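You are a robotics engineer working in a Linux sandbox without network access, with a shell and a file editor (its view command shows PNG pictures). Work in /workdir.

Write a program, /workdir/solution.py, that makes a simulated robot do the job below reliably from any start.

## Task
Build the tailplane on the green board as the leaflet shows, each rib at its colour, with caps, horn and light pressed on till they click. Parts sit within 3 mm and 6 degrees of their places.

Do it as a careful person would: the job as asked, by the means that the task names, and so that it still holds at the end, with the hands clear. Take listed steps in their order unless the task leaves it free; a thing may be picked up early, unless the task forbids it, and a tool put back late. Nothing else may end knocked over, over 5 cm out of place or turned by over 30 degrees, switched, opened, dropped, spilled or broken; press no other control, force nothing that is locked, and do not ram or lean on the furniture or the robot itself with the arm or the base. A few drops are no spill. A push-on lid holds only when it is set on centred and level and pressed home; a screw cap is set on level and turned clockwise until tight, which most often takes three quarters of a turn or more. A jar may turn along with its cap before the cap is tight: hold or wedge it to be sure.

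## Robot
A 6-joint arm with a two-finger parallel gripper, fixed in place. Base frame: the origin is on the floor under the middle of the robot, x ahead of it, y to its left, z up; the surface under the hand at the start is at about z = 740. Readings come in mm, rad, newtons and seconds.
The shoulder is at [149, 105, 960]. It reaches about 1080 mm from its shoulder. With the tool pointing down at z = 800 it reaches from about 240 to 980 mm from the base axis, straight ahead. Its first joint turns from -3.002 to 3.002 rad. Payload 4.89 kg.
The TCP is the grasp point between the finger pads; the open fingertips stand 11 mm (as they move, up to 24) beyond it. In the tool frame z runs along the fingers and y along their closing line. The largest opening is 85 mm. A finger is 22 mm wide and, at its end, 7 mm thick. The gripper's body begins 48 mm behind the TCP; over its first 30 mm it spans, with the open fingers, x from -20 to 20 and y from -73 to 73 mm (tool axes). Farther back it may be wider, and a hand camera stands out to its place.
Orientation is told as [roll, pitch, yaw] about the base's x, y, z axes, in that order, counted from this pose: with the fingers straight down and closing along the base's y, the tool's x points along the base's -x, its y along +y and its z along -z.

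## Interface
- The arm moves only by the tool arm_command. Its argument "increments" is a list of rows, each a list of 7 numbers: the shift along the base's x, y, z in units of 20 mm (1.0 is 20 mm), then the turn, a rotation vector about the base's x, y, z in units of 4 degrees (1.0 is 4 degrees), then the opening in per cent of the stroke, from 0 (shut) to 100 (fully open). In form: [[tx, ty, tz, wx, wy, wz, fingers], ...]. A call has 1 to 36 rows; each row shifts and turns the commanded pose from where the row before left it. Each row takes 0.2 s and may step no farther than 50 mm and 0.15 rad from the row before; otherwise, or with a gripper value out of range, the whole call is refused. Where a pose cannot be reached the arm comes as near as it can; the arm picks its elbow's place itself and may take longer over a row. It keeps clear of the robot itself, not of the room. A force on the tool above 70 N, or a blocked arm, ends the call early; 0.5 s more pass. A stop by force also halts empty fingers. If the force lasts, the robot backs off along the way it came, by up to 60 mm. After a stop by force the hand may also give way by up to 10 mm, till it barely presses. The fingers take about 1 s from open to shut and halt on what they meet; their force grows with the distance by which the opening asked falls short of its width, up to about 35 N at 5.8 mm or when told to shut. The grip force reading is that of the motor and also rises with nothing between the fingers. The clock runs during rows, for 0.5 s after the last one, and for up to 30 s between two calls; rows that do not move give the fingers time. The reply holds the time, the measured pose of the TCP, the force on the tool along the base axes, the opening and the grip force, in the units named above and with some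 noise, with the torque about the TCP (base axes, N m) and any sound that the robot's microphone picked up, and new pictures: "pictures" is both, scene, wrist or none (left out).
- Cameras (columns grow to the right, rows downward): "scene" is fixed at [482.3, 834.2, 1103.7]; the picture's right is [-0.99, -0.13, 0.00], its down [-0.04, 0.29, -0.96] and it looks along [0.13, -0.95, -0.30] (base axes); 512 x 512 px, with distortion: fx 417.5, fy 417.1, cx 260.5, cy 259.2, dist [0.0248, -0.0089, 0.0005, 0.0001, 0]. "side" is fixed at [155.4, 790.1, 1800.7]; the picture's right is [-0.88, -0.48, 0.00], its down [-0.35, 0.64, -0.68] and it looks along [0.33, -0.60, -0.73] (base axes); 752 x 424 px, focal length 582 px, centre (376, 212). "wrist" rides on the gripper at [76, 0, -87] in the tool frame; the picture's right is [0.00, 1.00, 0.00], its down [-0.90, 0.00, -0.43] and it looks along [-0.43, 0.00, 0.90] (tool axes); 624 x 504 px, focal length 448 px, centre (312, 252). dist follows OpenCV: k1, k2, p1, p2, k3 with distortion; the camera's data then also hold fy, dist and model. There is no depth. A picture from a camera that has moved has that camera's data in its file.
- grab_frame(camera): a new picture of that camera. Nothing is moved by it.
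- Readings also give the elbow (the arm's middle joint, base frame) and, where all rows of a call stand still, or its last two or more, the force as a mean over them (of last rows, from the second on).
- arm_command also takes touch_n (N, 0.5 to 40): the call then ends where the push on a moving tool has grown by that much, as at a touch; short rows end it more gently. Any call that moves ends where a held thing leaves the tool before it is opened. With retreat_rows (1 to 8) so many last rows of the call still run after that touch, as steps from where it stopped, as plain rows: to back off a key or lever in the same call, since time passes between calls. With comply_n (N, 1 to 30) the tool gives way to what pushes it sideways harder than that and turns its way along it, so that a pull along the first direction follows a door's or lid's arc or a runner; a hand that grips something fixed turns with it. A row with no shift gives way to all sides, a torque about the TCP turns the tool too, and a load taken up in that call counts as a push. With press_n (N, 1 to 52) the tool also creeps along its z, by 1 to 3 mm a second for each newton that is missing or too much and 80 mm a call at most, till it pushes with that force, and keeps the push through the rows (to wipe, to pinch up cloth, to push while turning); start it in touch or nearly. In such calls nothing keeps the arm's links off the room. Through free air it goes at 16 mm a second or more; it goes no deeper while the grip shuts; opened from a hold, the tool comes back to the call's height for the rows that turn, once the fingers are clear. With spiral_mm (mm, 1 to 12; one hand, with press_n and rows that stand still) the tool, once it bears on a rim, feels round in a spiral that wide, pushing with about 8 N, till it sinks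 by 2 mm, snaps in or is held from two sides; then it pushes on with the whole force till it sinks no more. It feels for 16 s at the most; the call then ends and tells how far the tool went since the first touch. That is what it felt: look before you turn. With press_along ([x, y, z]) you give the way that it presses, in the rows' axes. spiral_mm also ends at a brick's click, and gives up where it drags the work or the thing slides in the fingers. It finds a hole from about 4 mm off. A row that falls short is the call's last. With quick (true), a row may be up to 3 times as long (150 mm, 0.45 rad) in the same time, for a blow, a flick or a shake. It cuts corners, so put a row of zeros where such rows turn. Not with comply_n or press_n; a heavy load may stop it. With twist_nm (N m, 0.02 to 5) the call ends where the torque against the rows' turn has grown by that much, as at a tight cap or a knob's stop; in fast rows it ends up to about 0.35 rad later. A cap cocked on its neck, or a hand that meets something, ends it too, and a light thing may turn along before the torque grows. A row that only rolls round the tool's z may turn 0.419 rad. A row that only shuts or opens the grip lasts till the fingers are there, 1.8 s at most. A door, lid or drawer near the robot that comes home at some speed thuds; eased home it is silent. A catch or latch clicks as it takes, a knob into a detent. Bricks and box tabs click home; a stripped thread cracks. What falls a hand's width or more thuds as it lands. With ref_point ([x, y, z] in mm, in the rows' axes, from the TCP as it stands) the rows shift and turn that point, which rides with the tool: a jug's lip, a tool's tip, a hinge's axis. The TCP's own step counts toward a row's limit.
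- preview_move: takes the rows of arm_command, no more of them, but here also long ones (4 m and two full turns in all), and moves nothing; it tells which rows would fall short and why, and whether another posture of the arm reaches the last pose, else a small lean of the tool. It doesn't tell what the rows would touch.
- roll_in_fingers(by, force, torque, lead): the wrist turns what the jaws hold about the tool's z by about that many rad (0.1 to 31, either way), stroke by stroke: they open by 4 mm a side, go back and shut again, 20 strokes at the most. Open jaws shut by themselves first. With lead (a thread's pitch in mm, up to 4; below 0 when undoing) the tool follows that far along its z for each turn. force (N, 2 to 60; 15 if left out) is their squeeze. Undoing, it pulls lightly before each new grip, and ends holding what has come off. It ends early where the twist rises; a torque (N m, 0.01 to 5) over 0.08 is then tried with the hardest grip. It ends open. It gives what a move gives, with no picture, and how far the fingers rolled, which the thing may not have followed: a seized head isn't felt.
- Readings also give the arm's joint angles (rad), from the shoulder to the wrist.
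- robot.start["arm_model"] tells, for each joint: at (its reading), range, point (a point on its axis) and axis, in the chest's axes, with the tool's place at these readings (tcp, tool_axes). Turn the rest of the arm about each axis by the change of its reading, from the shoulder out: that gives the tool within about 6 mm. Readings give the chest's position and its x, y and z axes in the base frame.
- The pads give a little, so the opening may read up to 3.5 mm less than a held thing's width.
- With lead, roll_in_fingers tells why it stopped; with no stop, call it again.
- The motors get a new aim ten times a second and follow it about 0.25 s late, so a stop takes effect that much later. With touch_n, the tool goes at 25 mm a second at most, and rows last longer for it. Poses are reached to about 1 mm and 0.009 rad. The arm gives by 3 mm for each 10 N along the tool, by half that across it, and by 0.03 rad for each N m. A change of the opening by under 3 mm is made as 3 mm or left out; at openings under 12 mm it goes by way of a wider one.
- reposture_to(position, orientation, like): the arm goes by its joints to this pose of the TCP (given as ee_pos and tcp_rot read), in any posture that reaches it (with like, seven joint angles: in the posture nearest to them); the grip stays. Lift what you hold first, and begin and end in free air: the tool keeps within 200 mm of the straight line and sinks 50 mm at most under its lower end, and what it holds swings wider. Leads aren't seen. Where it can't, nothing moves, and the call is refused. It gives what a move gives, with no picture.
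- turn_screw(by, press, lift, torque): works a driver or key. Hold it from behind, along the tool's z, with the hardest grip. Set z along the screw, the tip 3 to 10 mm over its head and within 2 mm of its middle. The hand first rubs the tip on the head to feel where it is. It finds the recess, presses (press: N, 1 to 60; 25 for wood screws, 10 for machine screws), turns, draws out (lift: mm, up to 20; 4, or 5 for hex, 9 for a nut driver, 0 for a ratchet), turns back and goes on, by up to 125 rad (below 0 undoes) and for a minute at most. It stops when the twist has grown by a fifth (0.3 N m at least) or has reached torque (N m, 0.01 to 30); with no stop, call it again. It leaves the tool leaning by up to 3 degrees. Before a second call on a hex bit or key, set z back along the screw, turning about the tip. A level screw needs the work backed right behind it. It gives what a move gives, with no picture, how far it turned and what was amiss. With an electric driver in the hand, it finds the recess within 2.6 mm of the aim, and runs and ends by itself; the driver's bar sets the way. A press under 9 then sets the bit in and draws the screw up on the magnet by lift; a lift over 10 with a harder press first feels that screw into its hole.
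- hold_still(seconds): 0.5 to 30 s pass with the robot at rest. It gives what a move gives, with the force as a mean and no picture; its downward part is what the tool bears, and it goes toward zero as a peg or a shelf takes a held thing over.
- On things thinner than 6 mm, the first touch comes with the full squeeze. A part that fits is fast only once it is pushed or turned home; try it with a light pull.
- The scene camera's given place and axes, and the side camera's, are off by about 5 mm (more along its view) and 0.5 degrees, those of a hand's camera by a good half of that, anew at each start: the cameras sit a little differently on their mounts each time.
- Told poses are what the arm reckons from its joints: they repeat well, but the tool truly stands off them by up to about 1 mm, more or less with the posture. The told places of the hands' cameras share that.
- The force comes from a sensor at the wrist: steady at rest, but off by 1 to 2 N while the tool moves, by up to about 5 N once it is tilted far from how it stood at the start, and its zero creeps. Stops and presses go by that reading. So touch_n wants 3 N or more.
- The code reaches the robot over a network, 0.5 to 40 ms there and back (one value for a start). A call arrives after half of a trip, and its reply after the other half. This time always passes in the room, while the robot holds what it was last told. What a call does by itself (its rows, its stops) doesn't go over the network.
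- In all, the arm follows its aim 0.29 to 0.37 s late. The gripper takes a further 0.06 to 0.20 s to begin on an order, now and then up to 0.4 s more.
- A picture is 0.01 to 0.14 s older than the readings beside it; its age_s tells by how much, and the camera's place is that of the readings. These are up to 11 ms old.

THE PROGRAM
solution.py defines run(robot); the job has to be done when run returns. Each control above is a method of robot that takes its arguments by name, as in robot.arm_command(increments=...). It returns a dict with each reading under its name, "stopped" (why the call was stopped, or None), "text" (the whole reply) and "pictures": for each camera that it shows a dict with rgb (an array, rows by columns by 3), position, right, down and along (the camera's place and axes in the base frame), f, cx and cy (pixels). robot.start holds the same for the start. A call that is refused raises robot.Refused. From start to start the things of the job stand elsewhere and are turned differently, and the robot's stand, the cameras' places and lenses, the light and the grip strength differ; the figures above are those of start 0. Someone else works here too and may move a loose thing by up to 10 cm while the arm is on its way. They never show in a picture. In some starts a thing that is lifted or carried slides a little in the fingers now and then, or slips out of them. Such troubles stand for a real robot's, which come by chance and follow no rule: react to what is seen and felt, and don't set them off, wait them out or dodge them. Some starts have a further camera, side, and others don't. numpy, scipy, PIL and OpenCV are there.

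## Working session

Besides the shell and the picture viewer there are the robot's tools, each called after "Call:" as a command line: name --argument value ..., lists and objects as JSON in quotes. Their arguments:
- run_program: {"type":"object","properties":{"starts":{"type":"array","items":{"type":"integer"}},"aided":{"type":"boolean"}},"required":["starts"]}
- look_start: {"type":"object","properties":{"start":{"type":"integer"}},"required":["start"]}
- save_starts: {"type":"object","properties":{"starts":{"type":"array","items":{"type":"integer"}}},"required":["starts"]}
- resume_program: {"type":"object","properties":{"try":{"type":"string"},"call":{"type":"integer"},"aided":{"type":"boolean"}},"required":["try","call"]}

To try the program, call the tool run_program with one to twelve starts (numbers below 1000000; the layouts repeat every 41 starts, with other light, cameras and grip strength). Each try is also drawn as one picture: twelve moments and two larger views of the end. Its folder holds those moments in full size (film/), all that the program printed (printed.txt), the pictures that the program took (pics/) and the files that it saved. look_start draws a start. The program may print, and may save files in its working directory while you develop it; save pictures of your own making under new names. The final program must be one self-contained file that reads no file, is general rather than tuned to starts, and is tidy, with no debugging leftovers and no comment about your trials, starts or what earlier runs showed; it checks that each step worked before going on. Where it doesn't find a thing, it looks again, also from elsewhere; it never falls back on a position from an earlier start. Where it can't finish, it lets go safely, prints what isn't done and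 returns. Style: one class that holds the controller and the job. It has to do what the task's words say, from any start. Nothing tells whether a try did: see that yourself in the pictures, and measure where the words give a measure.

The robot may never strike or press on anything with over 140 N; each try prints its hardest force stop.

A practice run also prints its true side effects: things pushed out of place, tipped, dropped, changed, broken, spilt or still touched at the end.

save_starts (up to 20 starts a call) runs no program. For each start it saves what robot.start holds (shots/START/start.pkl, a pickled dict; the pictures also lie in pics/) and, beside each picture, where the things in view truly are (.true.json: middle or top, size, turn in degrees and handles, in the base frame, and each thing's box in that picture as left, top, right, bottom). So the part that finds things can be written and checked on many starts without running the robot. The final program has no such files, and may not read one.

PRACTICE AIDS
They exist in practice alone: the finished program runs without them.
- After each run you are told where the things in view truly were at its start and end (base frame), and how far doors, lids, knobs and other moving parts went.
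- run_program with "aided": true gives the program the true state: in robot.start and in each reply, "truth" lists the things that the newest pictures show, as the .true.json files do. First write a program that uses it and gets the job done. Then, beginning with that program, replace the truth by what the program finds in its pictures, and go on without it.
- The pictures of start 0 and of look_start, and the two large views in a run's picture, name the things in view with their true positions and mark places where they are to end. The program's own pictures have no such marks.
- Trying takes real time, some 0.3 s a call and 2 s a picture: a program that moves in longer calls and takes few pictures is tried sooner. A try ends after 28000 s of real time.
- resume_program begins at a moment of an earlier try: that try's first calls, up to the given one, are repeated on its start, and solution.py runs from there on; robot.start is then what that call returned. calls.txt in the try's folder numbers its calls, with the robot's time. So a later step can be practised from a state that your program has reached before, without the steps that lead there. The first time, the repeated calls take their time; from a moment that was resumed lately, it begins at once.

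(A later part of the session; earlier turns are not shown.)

```bash
cd /workdir && cat src/d_arm.py src/e_parts.py
```

```text
# ---------------------------------------------------------------- arm and hand

DOWN = np.diag([-1.0, 1.0, -1.0])
FULL_OPENING = 85.0
LONGEST_REACH, SHORTEST_REACH, LAST_JOINT_LIMIT = 806.0, 190.0, 171.0
LINK_RADIUS, BODY_BULGE = 60.0, 115.0


class Posture:
    """Where the links lie for one tool pose or a stack of them; shoulder is on the arm's axis."""

    def __init__(self, tool, shoulder):
        self.shoulder, self.along = shoulder, tool[..., :3, 2]
        self.wrist = tool[..., :3, 3] - 242.2 * self.along - shoulder
        x, y = self.wrist[..., 0], self.wrist[..., 1]
        swing = np.arctan2(y, x) - np.arcsin(np.minimum(134 / np.hypot(x, y), 1))
        self.outward = np.stack([np.cos(swing), np.sin(swing), 0 * swing], -1)
        self.side = np.cross(Z, self.outward)
        self.backward = unit(np.cross(self.side, self.along))
        self.forearm = self.wrist + 100 * self.backward - 134 * self.side
        self.roll = np.degrees(np.arctan2(
            np.sum(np.cross(self.backward, tool[..., :3, 0]) * self.along, -1),
            np.sum(self.backward * tool[..., :3, 0], -1)))
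        self.stretch = np.linalg.norm(self.forearm, axis=-1)
        shortest = SHORTEST_REACH + BODY_BULGE * ramp(self.forearm[..., 2], 80, -40)
        self.reachable = ((self.stretch < LONGEST_REACH) & (np.abs(self.roll) < LAST_JOINT_LIMIT)
                          & (np.sum(self.forearm * self.outward, -1) > shortest))

    def links(self):
        """The middle lines of the forearm and of the wrist, as a chain of points."""
        towards = self.forearm / self.stretch
        along = (self.stretch ** 2 + 425 ** 2 - 392 ** 2) / (2 * self.stretch)
        elbow = along * towards + np.sqrt(max(425 ** 2 - along ** 2, 0)) * np.cross(towards, self.side)
        return self.shoulder + np.array([elbow, self.forearm, self.forearm + 134 * self.side,
                                         self.wrist, self.wrist + 80 * self.along])


def sweep(start, goal, shoulder):
    """Poses from start to goal round the arm's axis, with the last joint turning the direct way."""
    def state(tool):
        offset = tool[:3, 3] - shoulder
        along = turn(Z, -heading(offset)) @ tool[:3, 2]
        return np.r_[heading(offset), np.hypot(*offset[:2]), offset[2], along, Posture(tool, shoulder).roll]

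    first = state(start)
    change = state(goal) - first
    change[0] = wrap(change[0])
    count = max(np.linalg.norm(goal[:3, 3] - start[:3, 3]) / 34, abs(change[6]) / 6 + abs(change[0]) / 6,
                np.linalg.norm(change[3:6]) / 0.1)
    path = []
    for share in np.linspace(0, 1, int(count) + 2)[1:-1]:
        now = first + share * change
        swing = turn(Z, now[0])
        tool = pose(shoulder + swing @ (now[1], 0, now[2]))
        tool[:3, 2] = along = swing @ unit(now[3:6])
        tool[:3, 0] = turn(along, now[6]) @ Posture(tool, shoulder).backward
        tool[:3, 1] = np.cross(along, tool[:3, 0])
        path.append(tool)
    return path + [goal]


def fingertip(opening):
    """How far the fingertips stand beyond the TCP."""
    return np.sqrt(57.15 ** 2 - (opening / 2 - 5.5) ** 2) - 32.9


def hand_boxes(opening):
    """Low and high corners of boxes round the half of the hand on the tool's +y side."""
    face, tip = opening / 2, fingertip(opening)
    return np.array([
        [(-11, face, tip - 37.5), (11, face + 7.1, tip)],
        [(-8, face + 7, tip - 37.5), (8, face + 13.8, tip - 5)],
        [(-19.5, face, tip - 58), (19.5, face + 28, tip - 36)],
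        [(-22, 0, -100), (22, min(face + 44, 76), tip - 55)],
        [(-42, 0, -165), (42, 42, -86)],
        [(32, 0, -132), (88, 32, -81)],
        [(80, 0, -132), (100, 32, -95)],
        [(-58, 0, -119), (-32, 24, -71)]])


def hand_corners(opening):
    corners = np.array([c for box in hand_boxes(opening) for c in itertools.product(*box.T)])
    return np.vstack([corners, corners * (1, -1, 1)])


@functools.lru_cache(maxsize=None)
def hand_points(opening):
    """Points on those faces of the hand that can meet something from above."""
    points = []
    for (low, high), spacing in zip(hand_boxes(opening), (4, 4, 6, 8, 9, 9, 9, 9)):
        grid = np.array(list(itertools.product(
            *[np.linspace(a, b, int(np.ceil((b - a) / spacing)) + 1) for a, b in zip(low, high)])))
        points.append(grid[(grid[:, 0] == low[0]) | (grid[:, 0] == high[0]) | (grid[:, 2] == high[2])])
    return np.vstack(points + [p * (1, -1, 1) for p in points]).astype(np.float32)


@functools.lru_cache(maxsize=None)
def finger_shape(opening):
    """The fingers as far as the wrist camera sees them."""
    shape = Shape()
    for low, high in hand_boxes(opening)[:4]:
        for side in (-1, 1):
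            inner = side * max(low[1], opening / 2)
            shape.box((low[0], high[0]), (inner, side * high[1]), (low[2], high[2]), "black")
    return shape.done()


def hand_gap(tool, opening, points, most=10.0):
    """The least distance from the hand to the bench and to some points, up to most."""
    lowest = apply(tool, hand_corners(opening))[:, 2].min()
    points = points[points[:, 2] > lowest - most]
    local = apply(inv(tool), points[np.abs(points - tool[:3, 3]).max(1) < 190])
    local[:, 1] = np.abs(local[:, 1])
    gap = min(most, lowest - BENCH_Z + 1.5)
    for low, high in hand_boxes(opening):
        beyond = np.maximum(low - local, local - high)
        beyond = beyond[beyond.max(1) < gap]
        if len(beyond):
            gap = min(gap, np.linalg.norm(np.maximum(beyond, 0), axis=1).min())
    return gap


def arm_gap(posture, points):
    """The least distance from the arm's links to the bench and to some points."""
    chain = posture.links()
    points = points[points[:, 2] > chain[:, 2].min() - LINK_RADIUS - 10]
    gap = chain[:, 2].min() - BENCH_Z
    for a, b in zip(chain, chain[1:]):
        share = np.clip((points - a) @ (b - a) / ((b - a) @ (b - a)), 0, 1)
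        gap = np.linalg.norm(points - a - share[:, None] * (b - a), axis=1).min(initial=gap)
    return gap - LINK_RADIUS


# ---------------------------------------------------------------- the parts

@dataclass(eq=False)
class Thing:
    name: str
    shape: Shape
    pose: np.ndarray = None


@dataclass(frozen=True)
class Grip:
    """Two opposite faces of a part, across one of its axes.

    face gives their ranges along the two other axes, the lower axis first.  Along the first of
    these, best is where the pads should lie, and landmarks are where something shows how far a
    long part has slid.  On narrow faces the fingers sink deeper than planned, till they touch down.
    """
    axis: int
    span: tuple
    face: tuple
    best: float = 0.0
    cost: float = 0.0
    landmarks: tuple = ()
    sink: float = 0.0

    @property
    def width(self):
        return self.span[1] - self.span[0]

    @functools.lru_cache(maxsize=None)
    def holds(self, shape):
        """Tool poses in the part's frame with enough of the pads on the faces, and their costs."""
        closing, plane = np.eye(3)[self.axis], np.delete(np.eye(3), self.axis, 0)
        low, high = np.array(self.face, float).T
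        centre = np.array([np.clip(self.best, low[0], high[0]), high[1]])
        spots = [centre[i] + step * np.arange(np.ceil((low[i] - 14 - centre[i]) / step), (high[i] + 14 - centre[i]) / step)
                 for i, step in enumerate((np.clip((high[0] - low[0]) / 10, 2, 5), 1.5))]
        tips = np.array(list(itertools.product(*spots)))
        pad = np.mgrid[-10:11:2, -23:0:2].reshape(2, -1).T
        ample = min(330, 0.9 * np.minimum(high - low, 22).prod())
        beyond = np.abs(shape.skin @ closing - np.mean(self.span)) - self.width / 2
        juts = np.unique(np.round(shape.skin[(beyond > 0.8) & (beyond < 8)] @ plane.T), axis=0)
        poses, costs = [], []
        for angle in np.radians(np.arange(0, 360, 10)):
            across, along = np.array([[np.cos(angle), np.sin(angle)], [np.sin(angle), -np.cos(angle)]])
            points = tips[:, None] + pad @ np.array([across, along])
            cover = ramp(np.minimum(points - low, high - points), -1, 1).prod(-1)
            share = np.minimum(4 * cover.sum(1) / ample, 1)
            s, t = np.moveaxis((juts - tips[:, None]) @ np.c_[across, along], -1, 0)
            keep = (share > 0.33) & ~np.any((np.abs(s) < 12.2) & (t < 1.2), axis=1)
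            contact = np.einsum("ij,ijk->ik", cover[keep], points[keep]) / cover[keep].sum(1)[:, None]
            cost = (self.cost + 14 * (1 - share[keep]) ** 2 + 0.04 * np.abs(contact[:, 0] - self.best)
                    + np.abs((contact - tips[keep]) @ np.c_[across, along]) @ (0.3, 0.02))
            for side in (closing, -closing):
                rot = np.c_[np.cross(side, along @ plane), side, along @ plane]
                tool = np.tile(pose(rot=rot), (len(cost), 1, 1))
                tool[:, :3, 3] = (tips[keep] - fingertip(self.width) * along) @ plane + closing * np.mean(self.span)
                marks = np.c_[self.landmarks, [high[1]] * len(self.landmarks)] @ plane
                ahead = (marks - tool[:, None, :3, 3]) @ rot[:, 0]
                unseen = len(marks) > 0 and ~np.any((ahead > 28) & (ahead < 75), axis=1)
                poses.append(tool)
                costs.append(cost + 12 * unseen)
        return np.vstack(poses), np.concatenate(costs)


@dataclass(eq=False)
class Wall:
    """A low, fixed edge: y points away from it at its foot, and gap is the room a finger needs there."""
    foot: np.ndarray
    gap: float


@dataclass(eq=False)
class Part(Thing):
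    """A part with its seat, and with what it takes to get it there.

    entry is how high above its seat it first meets anything, and drop from how high it may be let
    slide home; homes are its poses in holders; turns about z and spins about its long axis leave
    it unchanged; crown is where it is pressed; carrier is the part that it is pressed on to; walls
    are where it can be stood up when it lies flat.
    """
    step: int = 0
    seat: np.ndarray = None
    grips: tuple = ()
    entry: float = 0.0
    drop: float = 0.0
    homes: tuple = ()
    turns: tuple = (0,)
    spins: tuple = (np.eye(3),)
    walls: tuple = ()
    crown: tuple = None
    carrier: "Part" = None
    placed: bool = False
    last_at: np.ndarray = None

    @property
    def target(self):
        """The seat, where its carrier has really come to lie."""
        if self.carrier is None or not self.carrier.placed:
            return self.seat
        return self.carrier.pose @ inv(self.carrier.seat) @ self.seat

    def lose(self, last_pose):
        self.pose, self.placed, self.last_at = None, False, apply(last_pose, self.shape.middle)

    def righted(self, place):
        """Of the poses that look just like one, that with z highest and y most level."""
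        alike = place @ pose(self.shape.middle) @ [pose(rot=r) for r in self.spins] @ pose(-self.shape.middle)
        return alike[np.argmax(np.round(alike[:, 2, 2] - np.abs(alike[:, 2, 1]), 2))]

    def rests(self):
        """The different poses in which it can stand or lie on the bench, upright first."""
        rests = []
        for axis, degrees in ((X, 0), (X, 90), (X, -90), (X, 180), (Y, 90), (Y, -90)):
            rest = self.righted(resting(self.shape, turn(axis, degrees)))
            twins = [r @ pose(yaw=yaw) for r in rests for yaw in self.turns]
            if all(rest[2, :3] @ r[2, :3] < 0.9 for r in twins) and tipping_angle(self.shape, rest) > 4:
                rests.append(rest)
        return rests


def resting(shape, rot):
    """The pose in which a shape comes to rest on the bench when it is laid down turned by rot."""
    centre = shape.skin.mean(0)
    planes = ConvexHull(shape.corners).equations
    planes = planes[planes[:, :3] @ rot.T[:, 2] < -0.9]
    normal = planes[np.argmax(planes @ np.r_[centre, 1]), :3]
    rot = Rotation.align_vectors([-Z], [rot @ normal])[0].as_matrix() @ rot
    return pose(Z * (BENCH_Z - (shape.corners @ rot[2]).min()), rot=rot)


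def tipping_angle(shape, rest):
    """How far a resting shape can be tilted before it falls over."""
    corners, centre = apply(rest, shape.corners), apply(rest, shape.skin.mean(0))
    floor = corners[:, 2].min()
    foot = ConvexHull(corners[corners[:, 2] < floor + 0.3, :2], qhull_options="QJ")
    return np.degrees(np.arctan2(-(foot.equations @ np.r_[centre[:2], 1]).max(), centre[2] - floor))


def dome_grips(radius, height):
    return [Grip(1, (-radius, radius), ((-2, 2), (0, height - 5.5))), Grip(2, (0, height), ((-3, 3), (-3, 3)), cost=8)]


def make_parts():
    """The parts in the order of the leaflet's steps."""
    both_ways, any_way = (0, 180), tuple(range(0, 360, 30))
    stands = [pose((0, y, RACK_Z)) for y in STAND_Y]
    rack = [pose((x, RACK_Y, RACK_Z), 90) for x in RACK_X]
    round_z = [turn(Z, angle) for angle in range(0, 360, 5)]
    spar_grips = [Grip(1, (-4.5, 4.5), ((-80, 80), (0, 28))), Grip(2, (0, 28), ((-70, 70), (-4.5, 4.5)), cost=4, sink=4)]
    spar_grips += [Grip(2, (0, 28), ((x - 12, x + 12), (-4.5, 4.5)), x, cost=14, sink=4) for x in (-126, 126)]
    parts = [Part(name, spar_shape(material, side < 0), step=2, seat=pose((0, side * SPAR_Y, 0)), entry=14,
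                  homes=stands, grips=spar_grips, turns=both_ways, crown=(0, 0, 28),
                  walls=[Wall(pose((0, side * (SPAR_Y - 12), 0), 90 + 90 * side), 3)])
             for name, material, side in (("main spar", "wood", 1), ("hinge spar", "brown", -1))]

    def crosspiece(name, shape, step, x, grips, **more):
        return Part(name, shape, step=step, seat=pose((x, 0, 6), 90), entry=22, grips=grips,
                    crown=(0, 0, 34), **more)

    rib_grips = [Grip(1, (-3, 3), ((-28, 28), (0, 34)), 8), Grip(2, (0, 34), ((-27, 27), (-3, 3)), 8, cost=4, sink=5)]
    stand_sides = [Wall(pose((side * 80, -203, BENCH_Z), side * 90), 22) for side in (-1, 1)]
    over_block = Grip(2, (0, 34), ((-27, 27), (-10, 10)), 16, cost=4)
    parts += [crosspiece(f"{colour} rib", rib_shape(nose, colour), 3, x, rib_grips, homes=rack, walls=stand_sides)
              for x, nose, colour in zip(RIB_X, RIB_NOSE, RIB_COLOURS)]
    root = crosspiece("root block", block_shape(111).done(), 4, -BLOCK_X,
                      [Grip(1, (-10, 10), ((-42, 70), (0, 34)), 20), over_block], drop=8)
    tip = crosspiece("tip block", tip_shape(), 4, BLOCK_X,
                     [Grip(1, (-40.7, 10), ((-16, 24), (0, 30)), 4), over_block], drop=8)
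    bracket_grips = [Grip(1, (-9, 9), ((-21, 11), (0, 18)), -14), Grip(0, (-21, 11), ((-9, 9), (6, 17)), cost=1),
                     Grip(2, (0, 18), ((-18, -7), (-9, 9)), -12, cost=4)]
    brackets = [Part(f"{end} bracket", bracket_shape(), step=5, seat=pose((x, -SPAR_Y, 10), 90), entry=18,
                     grips=bracket_grips, drop=5, crown=(-9, 0, 18))
                for end, x in (("root", -HINGE_X), ("tip", HINGE_X))]
    elevator = Part("elevator", elevator_shape(), step=6, seat=pose((0, HINGE_Y, 16)), entry=22,
                    grips=[Grip(1, (-25.4, 23), ((-35, 60), (0, 12)), landmarks=(SOCKET[0], HINGE_X))], crown=(0, 0, 12))
    parts += [root, tip, *brackets, elevator]
    parts += [Part(bracket.name.replace("bracket", "cap"), dome_shape(7.9, 15.5, 6, "black"), step=7,
                   seat=pose((bracket.seat[0, 3], HINGE_Y, 28)), entry=10, turns=any_way, spins=round_z,
                   grips=dome_grips(7.9, 15.5), carrier=bracket, crown=(0, 0, 15.5)) for bracket in brackets]
    stringer = Shape().box((-140, 140), (-5, 5), (0, 10), "wood").done()
    parts += [Part(f"{side} stringer", stringer, step=8, seat=pose((0, y, 30)), entry=10, turns=both_ways,
                   spins=[turn(X, angle) for angle in range(0, 360, 90)],
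                   grips=[Grip(1, (-5, 5), ((-120, 120), (0, 10)), landmarks=(-140, 140))], crown=(0, 0, 10))
              for side, y in (("front", SPAR_Y), ("rear", -SPAR_Y))]
    rod = Shape().lathe([(6, -139), (6, 139)], "orange", (0, 6), axis=0).done()
    slope = heading((RIB_X[-1] - RIB_X[0], RIB_NOSE[-1] - RIB_NOSE[0]))
    parts.append(Part("leading edge rod", rod, step=9, seat=pose((0, np.mean(RIB_NOSE), 14), slope), entry=16,
                      turns=both_ways, homes=[pose((*CRADLE, RACK_Z), 90)], crown=(0, 0, 12),
                      spins=[turn(X, angle) for angle in range(0, 360, 5)],
                      grips=[Grip(1, (-6, 6), ((-120, 120), (3, 9)), landmarks=(-139, 139))]))
    parts.append(Part("light", dome_shape(8.8, 19, 6, "green"), step=10, seat=tip.seat @ pose((*LAMP_PIN, 30)),
                      entry=10, turns=any_way, spins=round_z, grips=dome_grips(8.8, 19), carrier=tip, crown=(0, 0, 19)))
    horn_grips = [Grip(1, (-3, 3), ((-8, 8), (4, 30))),
                  Grip(0, (-11.9, 11.9), ((-8.8, 8.8), (0, 3.7)), cost=3),
                  Grip(0, (-7.3, 7.3), ((-4.8, 4.8), (-9.4, 0)), cost=4),
                  Grip(0, (-6.8, 6.8), ((-3, 3), (20, 25)), cost=9)]
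    parts.append(Part("horn", horn_shape(), step=10, seat=elevator.seat @ pose((*SOCKET, 12), 90), entry=9.5,
                      turns=both_ways, homes=[pose(HOLDER, 90)], carrier=elevator, crown=(0, 0, 30.5),
                      grips=horn_grips, drop=5))
    return parts
```

```bash
cd /workdir && cat src/g_plan.py
```

```text
# ---------------------------------------------------------------- planning a grasp

GAPS = np.array([0.0, 1.0, 1.5, 2.0, 3.0, 4.0])
GAP_COSTS = np.array([100.0, 5.0, 3.5, 2.2, 0.7, 0.0])
PICK_MARGINS = {7.0: 0.0, 4.5: 0.4, 2.7: 0.8, 1.8: 3.0}
SKEW_MARGINS = {16.0: 0.0, 11.0: 2.0, 7.0: 5.0, 4.5: 8.0, 2.7: 11.0}
RELEASE_MARGINS = {4.2: 0.0, 1.6: 0.6}
REGRIP_COST = 9.0
ROLL_GAP, ROLL_PRELOAD = 2.2, 2.0


class Relief:
    """The heights of the things round a spot, grown by each of GAPS."""

    def __init__(self, points, low, high):
        heights = height_map(points, low, high)
        self.low, self.size, self.top = np.float32(low), heights.shape, heights.max() + GAPS[-1]
        discs = [cv2.getStructuringElement(cv2.MORPH_ELLIPSE, (2 * int(gap / RELIEF_CELL) + 1,) * 2) for gap in GAPS]
        self.grown = [cv2.dilate(heights, disc).ravel() + np.float32(0.5 + 0.55 * gap) for disc, gap in zip(discs, GAPS)]

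    def under(self, points):
        """The heights under some points."""
        cells = np.moveaxis(np.int32((points[..., :2] - self.low[:2]) / RELIEF_CELL + 0.5), -1, 0)
        return self.grown[0][np.ravel_multi_index(cells, self.size, "clip")]

    def spare(self, tools, opening):
        """For each tool pose and each gap, how far the hand could sink and still keep that gap."""
        tools, points = np.float32(tools), hand_points(opening)
        z = tools[:, 2, :3] @ points.T + tools[:, 2, 3:]
        near = z.min(0, initial=np.inf) < max(self.top, z.min(initial=np.inf) + 1)
        z, points = z[:, near], points[near]
        row, col = (np.clip(((tools[:, i, :3] @ points.T + (tools[:, i, 3:] - self.low[i])) / RELIEF_CELL + 0.5)
                            .astype(np.int32), 0, self.size[i] - 1) for i in (0, 1))
        cells = row * self.size[1] + col
        return np.stack([(z - grown[cells]).min(1, initial=np.inf) for grown in self.grown], 1)


def posture_costs(tools, width, shoulder, drop=0.0):
    """The costs of a stack of tool poses as far as they don't depend on the things round about."""
    costs = np.full(tools.shape[:-2], np.inf)
    upright = (tools[..., 2, 2] < -0.4) & (np.abs(tools[..., 2, 1]) < 0.6)
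    tools = tools[upright]
    lowest = (tools[:, 2, :3] @ hand_corners(width).T).min(1) + tools[:, 2, 3] + drop
    lifted = tools.copy()
    lifted[:, 2, 3] += 70
    posture = Posture(tools, shoulder)
    possible = posture.reachable & Posture(lifted, shoulder).reachable & (lowest > BENCH_Z + 1.2)
    leaning = np.degrees(np.arccos(np.minimum(-tools[:, 2, 2], 1)))
    costs[upright] = np.where(possible, 0.08 * leaning + 0.001 * leaning ** 2 + 0.004 * np.abs(posture.roll)
                              + 4 * ramp(np.abs(posture.roll), 158, LAST_JOINT_LIMIT), np.inf)
    return costs


class Site:
    """A part's pose among the things round it, as a place for the hand to come down to.

    margins gives the cost of each gap between the open fingers and the part; drop is the greatest
    height from which the part may be let go.
    """

    def __init__(self, shape, place, points, shoulder, margins, drop=0.0):
        self.shoulder, self.margins, self.drops = shoulder, margins, np.arange(0, drop + 0.1, 1.0)
        own = apply(place, shape.skin)
        window = own.min(0) - 200, own.max(0) + 200
        self.tall = points[points[:, 2] > 70]
        self.others = Relief(points, *window)
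        self.everything = self.others if margins is RELEASE_MARGINS else Relief(np.vstack([points, own]), *window)

    def stances(self, tools, width):
        """For each tool pose, the least cost for want of room, and the opening and drop that give it."""
        table = np.full((len(tools), len(self.margins), len(self.drops)), np.inf)
        shut = self.others.spare(tools, width)
        some = shut[:, 0] + self.drops[-1] > 0
        openings = np.minimum(width + 2 * np.array(list(self.margins)), FULL_OPENING)
        for i, (opening, cost) in enumerate(zip(openings, self.margins.values())):
            deep = tools[some] @ pose(Z * max(0, fingertip(width) - fingertip(opening)))
            spare = np.minimum(shut[some], self.everything.spare(deep, opening))
            table[some, i] = (np.where(spare[..., None] + self.drops > 0, GAP_COSTS[:, None], np.inf).min(1)
                              + cost + 0.5 * self.drops)
        table = table.reshape(len(tools), table[:1].size)
        margin, drop = np.divmod(table.argmin(1), len(self.drops))
        return table.min(1), openings[margin], self.drops[drop]

    def choose(self, tools, rough, width, limits):
        """For each row of tool poses, the cost, column and opening of the best one below the row's limit."""
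        worth = rough < limits[:, None]
        costs, openings = np.full((2, *rough.shape), np.inf)
        if worth.any():
            costs[worth], openings[worth], _ = self.stances(tools[worth], width)
        best = np.arange(len(rough)), (costs + rough).argmin(1)
        return (costs + rough)[best], best[1], openings[best]

    def admits(self, tool):
        posture = Posture(tool, self.shoulder)
        return posture.reachable and arm_gap(posture, self.tall) >= 0


@dataclass
class Plan:
    """A carry: hold is the tool's pose in the part's frame, grasp the same before the fingers shut."""
    cost: float = np.inf
    grip: Grip = None
    hold: np.ndarray = None
    grasp: np.ndarray = None
    opening: float = FULL_OPENING
    goal: np.ndarray = None
    seating: bool = False
    wall: Wall = None


def harmless_drop(part, goal, seating):
    """From how high a part may be let go over a goal."""
    return part.drop if seating else np.clip(tipping_angle(part.shape, goal) // 8, 1, 5)


def plan_carry(part, start, goal, points, shoulder, seating, skewed=False):
    """The cheapest way to take a part from one pose to another in a single grasp.

    A skewed grasp lets the fingers turn the part as they shut, which reaches farther.
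    """
    drop = harmless_drop(part, goal, seating)
    source = Site(part.shape, start, points, shoulder, SKEW_MARGINS if skewed else PICK_MARGINS)
    target = Site(part.shape, goal, points, shoulder, RELEASE_MARGINS, drop)
    turns = np.array([pose(yaw=yaw) for yaw in part.turns])
    angles = list(itertools.product((-20, -10, 0, 10, 20), (-20, 0, 20))) if skewed else [(0, 0)]
    best = Plan(60.0)
    for grip in part.grips:
        holds, costs = grip.holds(part.shape)
        pads = pose(Z * (fingertip(grip.width) - 5))
        skews = np.array([pads @ twist((0, 0, 0, tip, 0, spin)) @ inv(pads) for tip, spin in angles])
        places = goal @ turns @ holds[:, None]
        place_costs = posture_costs(places, grip.width, shoulder, drop) + 22 * seating * (1 + places[..., 2, 2])
        useful = costs + place_costs.min(1) < best.cost
        holds, costs, places, place_costs = (a[useful] for a in (holds, costs, places, place_costs))
        grasps = (turns[:, None] @ holds[:, None, None] @ skews).reshape(len(holds), len(turns) * len(skews), 4, 4)
        pick_costs = (posture_costs(start @ grasps, grip.width, shoulder)
                      + np.tile(0.2 * np.linalg.norm(angles, axis=1), len(turns)))
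        bounds = costs + pick_costs.min(1) + place_costs.min(1)
        order = np.argsort(bounds)
        for batch in np.array_split(order, len(order) * len(turns) // 240 + 1):
            if not len(batch) or bounds[batch[0]] > best.cost - 0.2:
                break
            left = best.cost - costs[batch]
            place, placed, _ = target.choose(places[batch], place_costs[batch], grip.width,
                                             left - pick_costs[batch].min(1))
            pick, picked, opening = source.choose(start @ grasps[batch], pick_costs[batch], grip.width, left - place)
            totals = costs[batch] + place + pick
            for k in np.argsort(totals):
                if totals[k] >= best.cost:
                    break
                i, spin = batch[k], turns[picked[k] // len(skews)]
                if source.admits(start @ grasps[i, picked[k]]) and target.admits(places[i, placed[k]]):
                    best = Plan(totals[k], grip, spin @ holds[i], grasps[i, picked[k]], opening[k],
                                goal @ turns[placed[k]] @ inv(spin), seating)
    return best if best.grip else Plan()


def roll_start(part, place, wall, shoulder):
    """The pose of the open hand with one fingertip on the top of a part that lies flat against a wall."""
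    along, height = apply(inv(wall.foot) @ place, X * part.grips[1].best)[0], part.shape.high[2]
    spot = along, height - FULL_OPENING / 2, fingertip(FULL_OPENING) + ROLL_GAP
    tools = np.array([wall.foot @ pose(spot, rot=turn(Z, yaw) @ DOWN) for yaw in (0, 180)])
    return tools[posture_costs(tools, FULL_OPENING, shoulder).argmin()]


def plan_to_wall(part, wall, side, points, shoulder, skewed):
    """The carry that lays a part flat before a wall, with its underside towards it."""
    middle, thickness = part.shape.middle, np.ptp(part.shape.corners[:, 1])
    goal = wall.foot @ pose((0, wall.gap, thickness / 2), rot=turn(X, -90) @ turn(Z, side)) @ pose(-middle * (1, 1, 0))
    above, tool = points[points[:, 2] > wall.foot[2, 3] + 1], roll_start(part, goal, wall, shoulder)
    swept = [apply(shifted(goal, -by * wall.foot[:3, 1]), part.shape.skin) for by in np.arange(0, wall.gap - 2, 6)]
    swept += [apply(shifted(tool, by * wall.foot[:3, 1]), hand_points(FULL_OPENING)) for by in (-25, -12, 0, wall.gap + 4)]
    if KDTree(above).query(np.vstack(swept), distance_upper_bound=2)[0].min() < 2:
        return Plan()
    plan = plan_carry(part, part.pose, goal, points, shoulder, False, skewed)
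    plan.wall = wall
    return plan


def freeing_shifts(part, site):
    """For each of many level directions, the free shift that gives the fingers most room, and its worth."""
    own = apply(part.pose, part.shape.skin)[::len(part.shape.skin) // 200 + 1]
    ways = np.array([turn(Z, heading(part.pose[:, 0]) + angle) @ X for angle in range(0, 360, 10)])
    shifts = ways[:, None] * np.linspace(0.5, 20 + min(0.3 * part.shape.length, 100), 16)[:, None]
    places = own + shifts[:, :, None]
    sunk = np.sum(site.others.under(places) > places[..., 2] + 2.5, axis=-1)
    blocked = np.cumsum((sunk > sunk[:, :1] + 1) | (places[..., 1].mean(-1) < BENCH_Y[0] + 35), axis=1) > 0
    room = np.zeros(blocked.shape)
    for grip in part.grips:
        holds, costs = grip.holds(part.shape)
        costs = costs + posture_costs(part.pose @ holds, grip.width, site.shoulder)
        for i in np.argsort(costs)[:min(np.isfinite(costs).sum(), 400):25]:
            spare = site.others.spare(shifted(part.pose @ holds[i], shifts.reshape(-1, 3)), grip.width + 14)
            room = np.maximum(room, (spare > 0).mean(1).reshape(room.shape))
    worth = ~blocked * (2 * gaussian_filter(room, (0, 1.5)) + ramp(np.linalg.norm(shifts, axis=-1), 0, 16))
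    return shifts[np.arange(len(ways)), worth.argmax(1)], worth.max(1)


def plan_shove(part, points, shoulder, rng):
    """A pose of the shut hand beside a part, or else on it, and a stroke that moves the part into the open."""
    site, own, count = Site(part.shape, part.pose, points, shoulder, PICK_MARGINS), apply(part.pose, part.shape.skin), 9000
    shifts, worth = freeing_shifts(part, site)
    way, spots = rng.choice(len(shifts), count, p=np.exp(2 * worth) / np.exp(2 * worth).sum()), rng.choice(own, count)
    run_up = unit(shifts[way]) * rng.uniform(0, 24, (count, 1))
    hands = np.array([pose(Z * (fingertip(0) - 6), rot=turn(Z, yaw) @ DOWN) for yaw in range(0, 360, 10)])
    tools, strokes = shifted(rng.choice(hands, count), spots - run_up), run_up + shifts[way]
    free = np.min([site.others.spare(shifted(tools, share * strokes), 0.0)[:, 2] for share in np.linspace(0, 1, 6)], 0)
    tools = shifted(tools, Z * np.maximum(-free, 0)[:, None])
    landing = -site.everything.spare(tools, 0.0)[:, 2]
    off_centre = np.abs(np.cross(spots - own.mean(0), unit(run_up))[:, 2]) / part.shape.length
    costs = (0.1 * posture_costs(tools, 0.0, shoulder) - worth[way] + 2 * off_centre + rng.normal(0, 0.1, count)
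             + np.where(landing > 0.1, rng.uniform(1.5, 5) + 9 * (landing < 3), ramp(-free, 1, 2.5) + 9 * (free < -2.5)))
    return tools[costs.argmin()], strokes[costs.argmin()]


def plan_chain(part, stages, points, shoulder, skewed=False):
    """The first carry of the cheapest chain that takes a part to its seat by way of some stages.

    Carries are worked out in full only once their rough cost puts them on the best chain.
    """
    places = [part.pose, *stages, part.target]
    last = len(places) - 1
    drawn_in = shifted(part.pose, -150 * skewed * unit((part.pose[:3, 3] - shoulder) * (1, 1, 0)))
    turns = np.array([pose(yaw=yaw) for yaw in part.turns])
    drops = [0, *(harmless_drop(part, stage, False) for stage in stages), part.drop]
    costs = np.full((last + 1, last + 1), np.inf)
    for grip in part.grips:
        holds, own = grip.holds(part.shape)
        picks, puts = (np.array([posture_costs(place @ turns @ holds[:, None], grip.width, shoulder, drop * putting).min(1)
                                 for place, drop in zip([drawn_in, *places[1:]], drops)]) for putting in (0, 1))
        costs = np.minimum(costs, [(own + pick + puts).min(1) for pick in picks])
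    spots = np.array([apply(place, part.shape.middle) for place in places])
    shaky = [0, *(100 / tipping_angle(part.shape, stage) for stage in stages), 0]
    tolls = REGRIP_COST + 0.01 * np.linalg.norm(spots - spots[:, None], axis=-1) + shaky
    costs, plans = costs + tolls + 4, {}
    while True:
        before = dijkstra(costs, indices=0, return_predecessors=True)[1]
        if before[last] < 0:
            return Plan()
        chain = [last]
        while chain[0] > 0:
            chain.insert(0, before[chain[0]])
        unknown = [pair for pair in zip(chain, chain[1:]) if pair not in plans]
        if not unknown:
            return plans[0, chain[1]]
        i, j = unknown[0]
        plans[i, j] = plan_carry(part, places[i], places[j], points, shoulder, j == last, skewed and i == 0)
        costs[i, j] = plans[i, j].cost + tolls[i, j]
```

```bash
cd /workdir && sed -n 1,330p src/h_builder.py
```

```text
# ---------------------------------------------------------------- the job

SURFACE_Z = 740.0
CRUISE_Z = 80.0


class Trouble(Exception):
    """A step did not work out."""


class NoWay(Trouble):
    """The arm has no free way to a pose."""


class NoGrip(Trouble):
    """A part can't be gripped as it lies."""


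class TailplaneBuilder:
    """Drives the arm and keeps track of the bench.  All poses in here are in the jig frame."""

    def __init__(self, robot):
        self.robot = robot
        self.jig = pose((0, 0, SURFACE_Z - BENCH_Z))
        self.clicked = False
        self.read(robot.start)
        self.aim, self.opening = self.tool, FULL_OPENING
        self.mount = inv(self.jig @ self.tool) @ View(robot.start["pictures"]["wrist"]).told
        self.mount_error, self.gains = np.eye(4), np.ones(3)
        self.board = Thing("board", board_shape(), np.eye(4))
        self.holders = Thing("holders", holders_shape(), np.eye(4))
        self.room = Thing("room", room_shape())
        self.leaflet = Thing("leaflet", leaflet_shape())
        self.parts = make_parts()
        self.held = self.in_hand = None
        self.rng = np.random.default_rng(0)

    # ------------------------------------------------------------ moving

    def read(self, reply):
        self.reply = reply
        measured = pose(reply["ee_pos"], rot=Rotation.from_euler("xyz", reply["tcp_rot"]).as_matrix() @ DOWN)
        self.tool = inv(self.jig) @ measured
        self.force = self.jig[:3, :3].T @ reply["force"]
        self.clicked |= bool(re.search(r"heard:.*(snap|click)", reply["text"]))

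    @property
    def shoulder(self):
        arm = self.robot.start
        return apply(inv(self.jig), np.add(arm["chest position"], arm["arm_model"]["point"][0]))

    def follow(self, path, step=40.0, **guards):
        """Moves the aim through some poses; returns why the arm stopped on the way, or None."""
        poses = [self.aim]
        for goal in path:
            start = poses[-1]
            change = difference(start, goal)
            count = int(max(np.linalg.norm(change[:3]) / step, np.linalg.norm(change[3:]) / 7.5)) + 1
            poses += [moved(start, change * (i + 1) / count) for i in range(count)]
        for first in range(0, len(poses) - 1, 36):
            chunk = poses[first:first + 37]
            changes = [difference(self.jig @ a, self.jig @ b) for a, b in zip(chunk, chunk[1:])]
            rows = [[*c[:3] / 20, *c[3:] / 4, self.opening / FULL_OPENING * 100] for c in changes]
            self.read(self.robot.arm_command(increments=np.array(rows).tolist(), **guards))
            stopped = self.reply["stopped"]
            self.aim = chunk[-1]
            if stopped:
                self.aim = nearest_on(chunk, self.tool) if "row's line" in stopped else self.tool
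            if self.held is not None and (self.reply["width"] < 1.5 or "left the tool" in (stopped or "")):
                part, self.held = self.held, None
                row = np.argmin([np.linalg.norm((t - self.tool)[:3, 3]) for t in chunk])
                part.lose(chunk[max(row - 2, 0)] @ self.in_hand)
                raise Trouble(f"the {part.name} slipped out of the fingers")
            if stopped:
                return stopped
        return None

    def settle(self, goal, reach=0.0):
        """Goes to a pose in free air and trims the aim till points that far off are near their places."""
        for _ in range(3):
            if self.follow([goal, goal]):
                raise Trouble("the hand met something")
            error = difference(goal, self.tool)
            if np.abs(error[:3]).max() < 0.65 and np.abs(error[3:]).max() < max(0.3, np.degrees(0.6 / (reach + 35))):
                return
            self.aim = moved(self.aim, error * np.where(np.abs(error) > [1.2] * 3 + [0.6] * 3, 1, 0.6))
        self.aim = goal

    def obstacles(self, *without):
        things = [self.board, self.holders, self.room, self.leaflet, *self.parts]
        return np.vstack([apply(t.pose, t.shape.skin) for t in things
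                          if t.pose is not None and t is not self.held and t not in without])

    def is_free(self, tool, points):
        """Whether arm, hand and what it holds keep well away from some points in this pose."""
        posture = Posture(tool, self.shoulder)
        if not posture.reachable or arm_gap(posture, points) < 0 or hand_gap(tool, self.opening, points) < 8:
            return False
        if self.held is None:
            return True
        local, shape = apply(inv(tool @ self.in_hand), points), self.held.shape
        return not np.any(np.all((local > shape.low - 10) & (local < shape.high + 10), axis=1))

    @property
    def cruise(self):
        """A height at which the hand passes over all the parts."""
        return max([CRUISE_Z] + [apply(part.pose, part.shape.corners)[:, 2].max() + 16
                                 for part in self.parts if part.pose is not None and part is not self.held])

    def raised(self, tool, height=None):
        """The pose lifted till neither the hand nor what it holds reaches below a height."""
        height = self.cruise if height is None else height
        corners = hand_corners(min(self.opening, 11))
        if self.held is not None:
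            corners = np.vstack([corners, apply(self.in_hand, self.held.shape.corners)])
        return shifted(tool, Z * max(0, height - apply(tool, corners)[:, 2].min()))

    def route(self, goal):
        """A way up, across and down that keeps clear of the tall things."""
        points, cruise = self.obstacles(), self.cruise
        points = points[points[:, 2] > cruise - 12]

        def drawn_in(tool, by):
            return shifted(tool, -by * unit((tool[:3, 3] - self.shoulder) * (1, 1, 0)))

        for higher, nearer in ((0, 0), (0, 60), (60, 0), (60, 60), (0, 140), (140, 60), (140, 140), (260, 140)):
            ends = [self.raised(t) for t in (self.aim, goal)]
            ways = [self.raised(drawn_in(t, nearer), cruise + higher) for t in ends]
            stops = [ends[0], *ways, ends[1]] if higher or nearer else ends
            path = [t for a, b in zip(stops, stops[1:]) for t in sweep(a, b, self.shoulder)]
            if all(self.is_free(t, points) for t in path[:-1] if np.linalg.norm(
                    [(t - end)[:3, 3] for end in ends], axis=1).min() > 25):
                return ends[:1] + path + [goal]
        raise NoWay("there is no free way")

    def travel(self, goal):
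        stopped = self.follow(self.route(goal) + [goal])
        if stopped:
            raise Trouble(f"the arm was stopped on its way ({stopped})")
        self.aim = self.tool

    def rise(self):
        self.follow([self.raised(self.aim)] * 2, step=25)

    def set_opening(self, opening):
        self.opening = opening
        self.follow([self.aim])

    # ------------------------------------------------------------ seeing

    def take_view(self):
        view = View(self.robot.grab_frame(camera="wrist")["pictures"]["wrist"])
        view.camera = inv(self.jig) @ view.told @ self.mount_error
        view.balance(self.gains)
        fingers = finger_shape(round(2 * self.reply["width"]) / 2)
        hand = Canvas(view).draw(fingers, inv(self.mount @ self.mount_error), HAND).owner == HAND
        view.hand = cv2.dilate(np.uint8(hand), np.ones((5, 5))) > 0
        return view

    def look_at(self, target, distance, swing=0.0, tilt=0.0):
        """A list with a view of a point from about that distance, or none if there is no room.

        The tool is swung about the vertical and tilted outward by about the given angles.
        """
        points = self.obstacles()
        outward = heading(np.asarray(target) - self.shoulder)
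        self.opening = FULL_OPENING
        for farther, tilted, swung in itertools.product((0, 70, 150), (0, 12, -12, 24), (0, 30, -30, 60)):
            rot = turn(Z, outward + swing + swung) @ turn(Y, -tilt - tilted) @ DOWN
            tool = pose(target - rot @ apply(self.mount, Z * (distance + farther)), rot=rot)
            if self.is_free(tool, points) and self.raised(tool)[2, 3] < tool[2, 3] + 1:
                with contextlib.suppress(Trouble):
                    self.travel(tool)
                    return [self.take_view()]
        return []

    def look_round(self, target, distance):
        """Views of a spot from three sides and from above."""
        return [view for swing, tilt in ((-120, 5), (0, 10), (0, -22), (120, 5))
                for view in self.look_at(target, distance, swing, tilt)]

    def survey(self):
        """Views of the whole bench."""
        spots = [(x, -130) for x in (-370, -120, 130, 370)] + [(540, -20)]
        spots += [(x, 130) for x in (390, 130, -130, -370)]
        return [view for x, y in spots for view in self.look_at(np.array([x, y, BENCH_Z]), 400, tilt=-12)]

    def scenes(self, views, *without):
        """The views, each with a depth picture of all that is known to stand on the bench."""
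        things = [t for t in (self.board, self.holders, self.leaflet, *self.parts)
                  if t.pose is not None and t is not self.held and t not in without]
        scenes = [(view, Canvas(view)) for view in views]
        for (view, canvas), (owner, thing) in itertools.product(scenes, enumerate(things)):
            canvas.draw(thing.shape, inv(view.camera) @ thing.pose, owner)
        return scenes

    def move_jig(self, by, views=()):
        """Moves the jig frame, while the arm and the given views stay where they are."""
        self.jig = self.jig @ by
        self.tool, self.aim = inv(by) @ self.tool, inv(by) @ self.aim
        for view in views:
            view.camera = inv(self.jig) @ view.told @ self.mount_error

    def find_board(self):
        """Puts the jig frame roughly on the green board."""
        views = [View(picture) for picture in self.robot.start["pictures"].values()]
        for view in views:
            view.balance(grey_gains(view.rgb.reshape(-1, 3)))
        self.move_jig(np.eye(4), views)
        outward = heading(self.tool[:3, 3] - self.shoulder)
        guess, _ = spot_board(views, self.shoulder)
        targets = [guess[:3, 3]] + [self.shoulder * (1, 1, 0) + 720 * turn(Z, outward + side)[:, 0]
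                                    for side in (0, -35, 35, -70, 70)]
        for target in targets:
            self.follow([self.raised(self.aim, 310)])
            views = self.look_at(target, 490)
            found, share = spot_board(views, self.shoulder)
            if share > 0.2 and np.linalg.norm(found[:3, 3] - target) > 60:
                views += self.look_at(found[:3, 3], 490)
                found, share = spot_board(views, self.shoulder)
            if share > 0.5:
                self.move_jig(found, views)
                self.gains = grey_gains(np.vstack([bench_colours(view) for view in views]))
                match = align(self.board.shape, [(v, Canvas(v)) for v in views],
                              lambda x, view: inv(view.camera) @ twist(x), (10, 10, 2, 0.1, 0.1, 3),
                              {0: 15, 1: 15, 5: 4})
                self.move_jig(twist(match.x * (1, 1, 1, 0, 0, 1)), views)
                self.room.pose = np.eye(4)
                return views
        raise Trouble("the green board is nowhere to be seen")

    def calibrate(self, views):
        """Fits the jig frame and the wrist camera's mounting to views of the board."""
        sigma = (3, 3, 2, 0.01, 0.01, 1, 3, 3, 3, 0.4, 0.4, 0.4)
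        for view in views:
            view.balance(self.gains)
        scenes = []
        for view in views:
            seen = align(self.board.shape, [(view, Canvas(view))], lambda x, v: inv(v.camera) @ twist(x),
                         (4, 4, 2, 0.3, 0.3, 1), {0: 9, 1: 9, 5: 1.5})
            scenes.append((view, inv(view.camera) @ twist(seen.x)))
        marks = self.board.shape.points[::40]

        def place(x, view):
            return inv(view.camera @ twist(x[6:])) @ twist(x[:6])

        def misses(x):
            errors = [(v.pixels(apply(place(x, v), marks)) - v.pixels(apply(seen, marks))).ravel()
                      for v, seen in scenes]
            return np.r_[np.concatenate(errors) / 5, x / sigma]

        start = least_squares(misses, np.zeros(12), loss="soft_l1", f_scale=0.5).x
        match = align(self.board.shape, [(v, Canvas(v)) for v in views], place, sigma, start=start, rounds=5)
        self.mount_error = self.mount_error @ twist(match.x[6:])
        self.move_jig(twist(match.x[:6] * (1, 1, 1, 0, 0, 1)), views)
        return match

    def locate(self, part, views, window=(BENCH_X, BENCH_Y), anyhow=False):
        """Looks for a part in its holders, upright on the bench, lying, and if need be in any pose."""
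        scenes = self.scenes(views, part)
        taken = [p.pose[:3, 3] for p in self.parts if p is not part and p.pose is not None]
        homes = [h for h in part.homes if all(np.linalg.norm(h[:3, 3] - t) > 8 for t in taken)]
        homes += [] if part.pose is None else [part.pose]
        best = max((sight(part.shape, home, scenes, level(3, 1.5)) for home in homes),
                   key=lambda s: s.merit, default=Sighting(None))
        for rests, lead in ((part.rests[:1], 1.15), (part.rests[1:], 1.15 if anyhow else 1.4)):
            if best.merit < (0.7 if anyhow else 0.5):
                found = search(part, rests, scenes, window)
                best = found if found.merit > lead * best.merit else best
        if anyhow and best.merit < 0.7:
            found = steadied(part, hunt(part.shape, scenes, self.obstacles(part), window, self.rng), scenes)
            best = found if found.merit > 1.1 * best.merit else best
        part.pose = part.righted(best.pose) if best.merit > 0.33 else None
        return best.merit

    def find_again(self, part):
        """Looks for a part round where it was last, then all over the bench, and at last closely."""
        def around(spot, reach):
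            return [np.clip((at - reach, at + reach), *limits) for at, limits in zip(spot, (BENCH_X, BENCH_Y))]

        views, merit, length = [], 0.0, part.shape.length
        if part.last_at is not None:
            views = self.look_round(part.last_at * (1, 1, 0), 310 + 0.3 * length)
            self.review(views, part.last_at)
            merit = self.locate(part, views, around(part.last_at, 130 + 0.5 * length), True)
        if merit < 0.5:
            merit = self.locate(part, views + self.survey(), anyhow=True)
        if part.pose is not None and (merit < 0.6 or length < 60):
            spot = apply(part.pose, part.shape.middle)
            merit = self.locate(part, self.look_round(spot, 170 + 0.5 * length), around(spot, 30 + 0.5 * length), True)
        if part.pose is None or (merit < 0.45 and length < 60):
            part.pose = None
            raise Trouble(f"the {part.name} is nowhere to be seen")

    def review(self, views, spot):
        """Refits the loose parts near a spot, and looks for those that have gone."""
        for part in self.parts:
            if part.placed or part.pose is None or np.linalg.norm(
                    (apply(part.pose, part.shape.points) - spot)[:, :2], axis=1).min() > 110:
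                continue
            seen = sight(part.shape, part.pose, self.scenes(views, part), level(4, 2))
            if seen.merit > 0.3:
                part.pose = seen.pose
            else:
                part.lose(part.pose)
                self.locate(part, views)

    def confirm(self, part, view):
        """Refits a loose part in a close view, and gives it up for lost if it is not there."""
        seen = sight(part.shape, part.pose, self.scenes([view], part), level(4, 0 if len(part.turns) > 2 else 3))
        if seen.merit < 0.27:
            part.lose(part.pose)
            raise Trouble(f"the {part.name} is not where it was")
        part.pose = seen.pose

    def gauge(self, view):
        """Fits the pose of the held part between the fingers, where it may have sunk or swung."""
        shape, scenes = self.held.shape, self.scenes([view])
        pads = pose(Z * (fingertip(self.reply["width"]) - 7))
        camera, local = inv(view.camera) @ self.tool @ pads, inv(pads) @ self.in_hand
        down = -self.tool[2, :3] * (1, 0, 1)
        trials = [(0.04, 0, (0.8, 0.4, 0.5, 0.5, 0.3, 0.7), {0: 1.5})]
        trials += [(0.0, sunk, (0.8 + 3 * abs(down[0]), 0.4, 3, 0.7, 3, 0.7), {0: 1.5, 2: 2.5, 4: 4}) for sunk in (1.5, 5)]
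        trials += [(-0.2, 4, (6, 0.5, 6, 1, 10, 1), {0: 12, 2: 10, 4: 20})]
        best = None
        for favour, sunk, sigma, ranges in trials:
            match = align(shape, scenes, lambda x, _: camera @ twist(x) @ local, sigma, ranges,
                          np.r_[sunk * down, 0, 0, 0], rounds=4)
            score = match.support + favour - 0.1 * max(0, -1.5 - match.x[:3] @ down)
            if best is None or score > best[0]:
```

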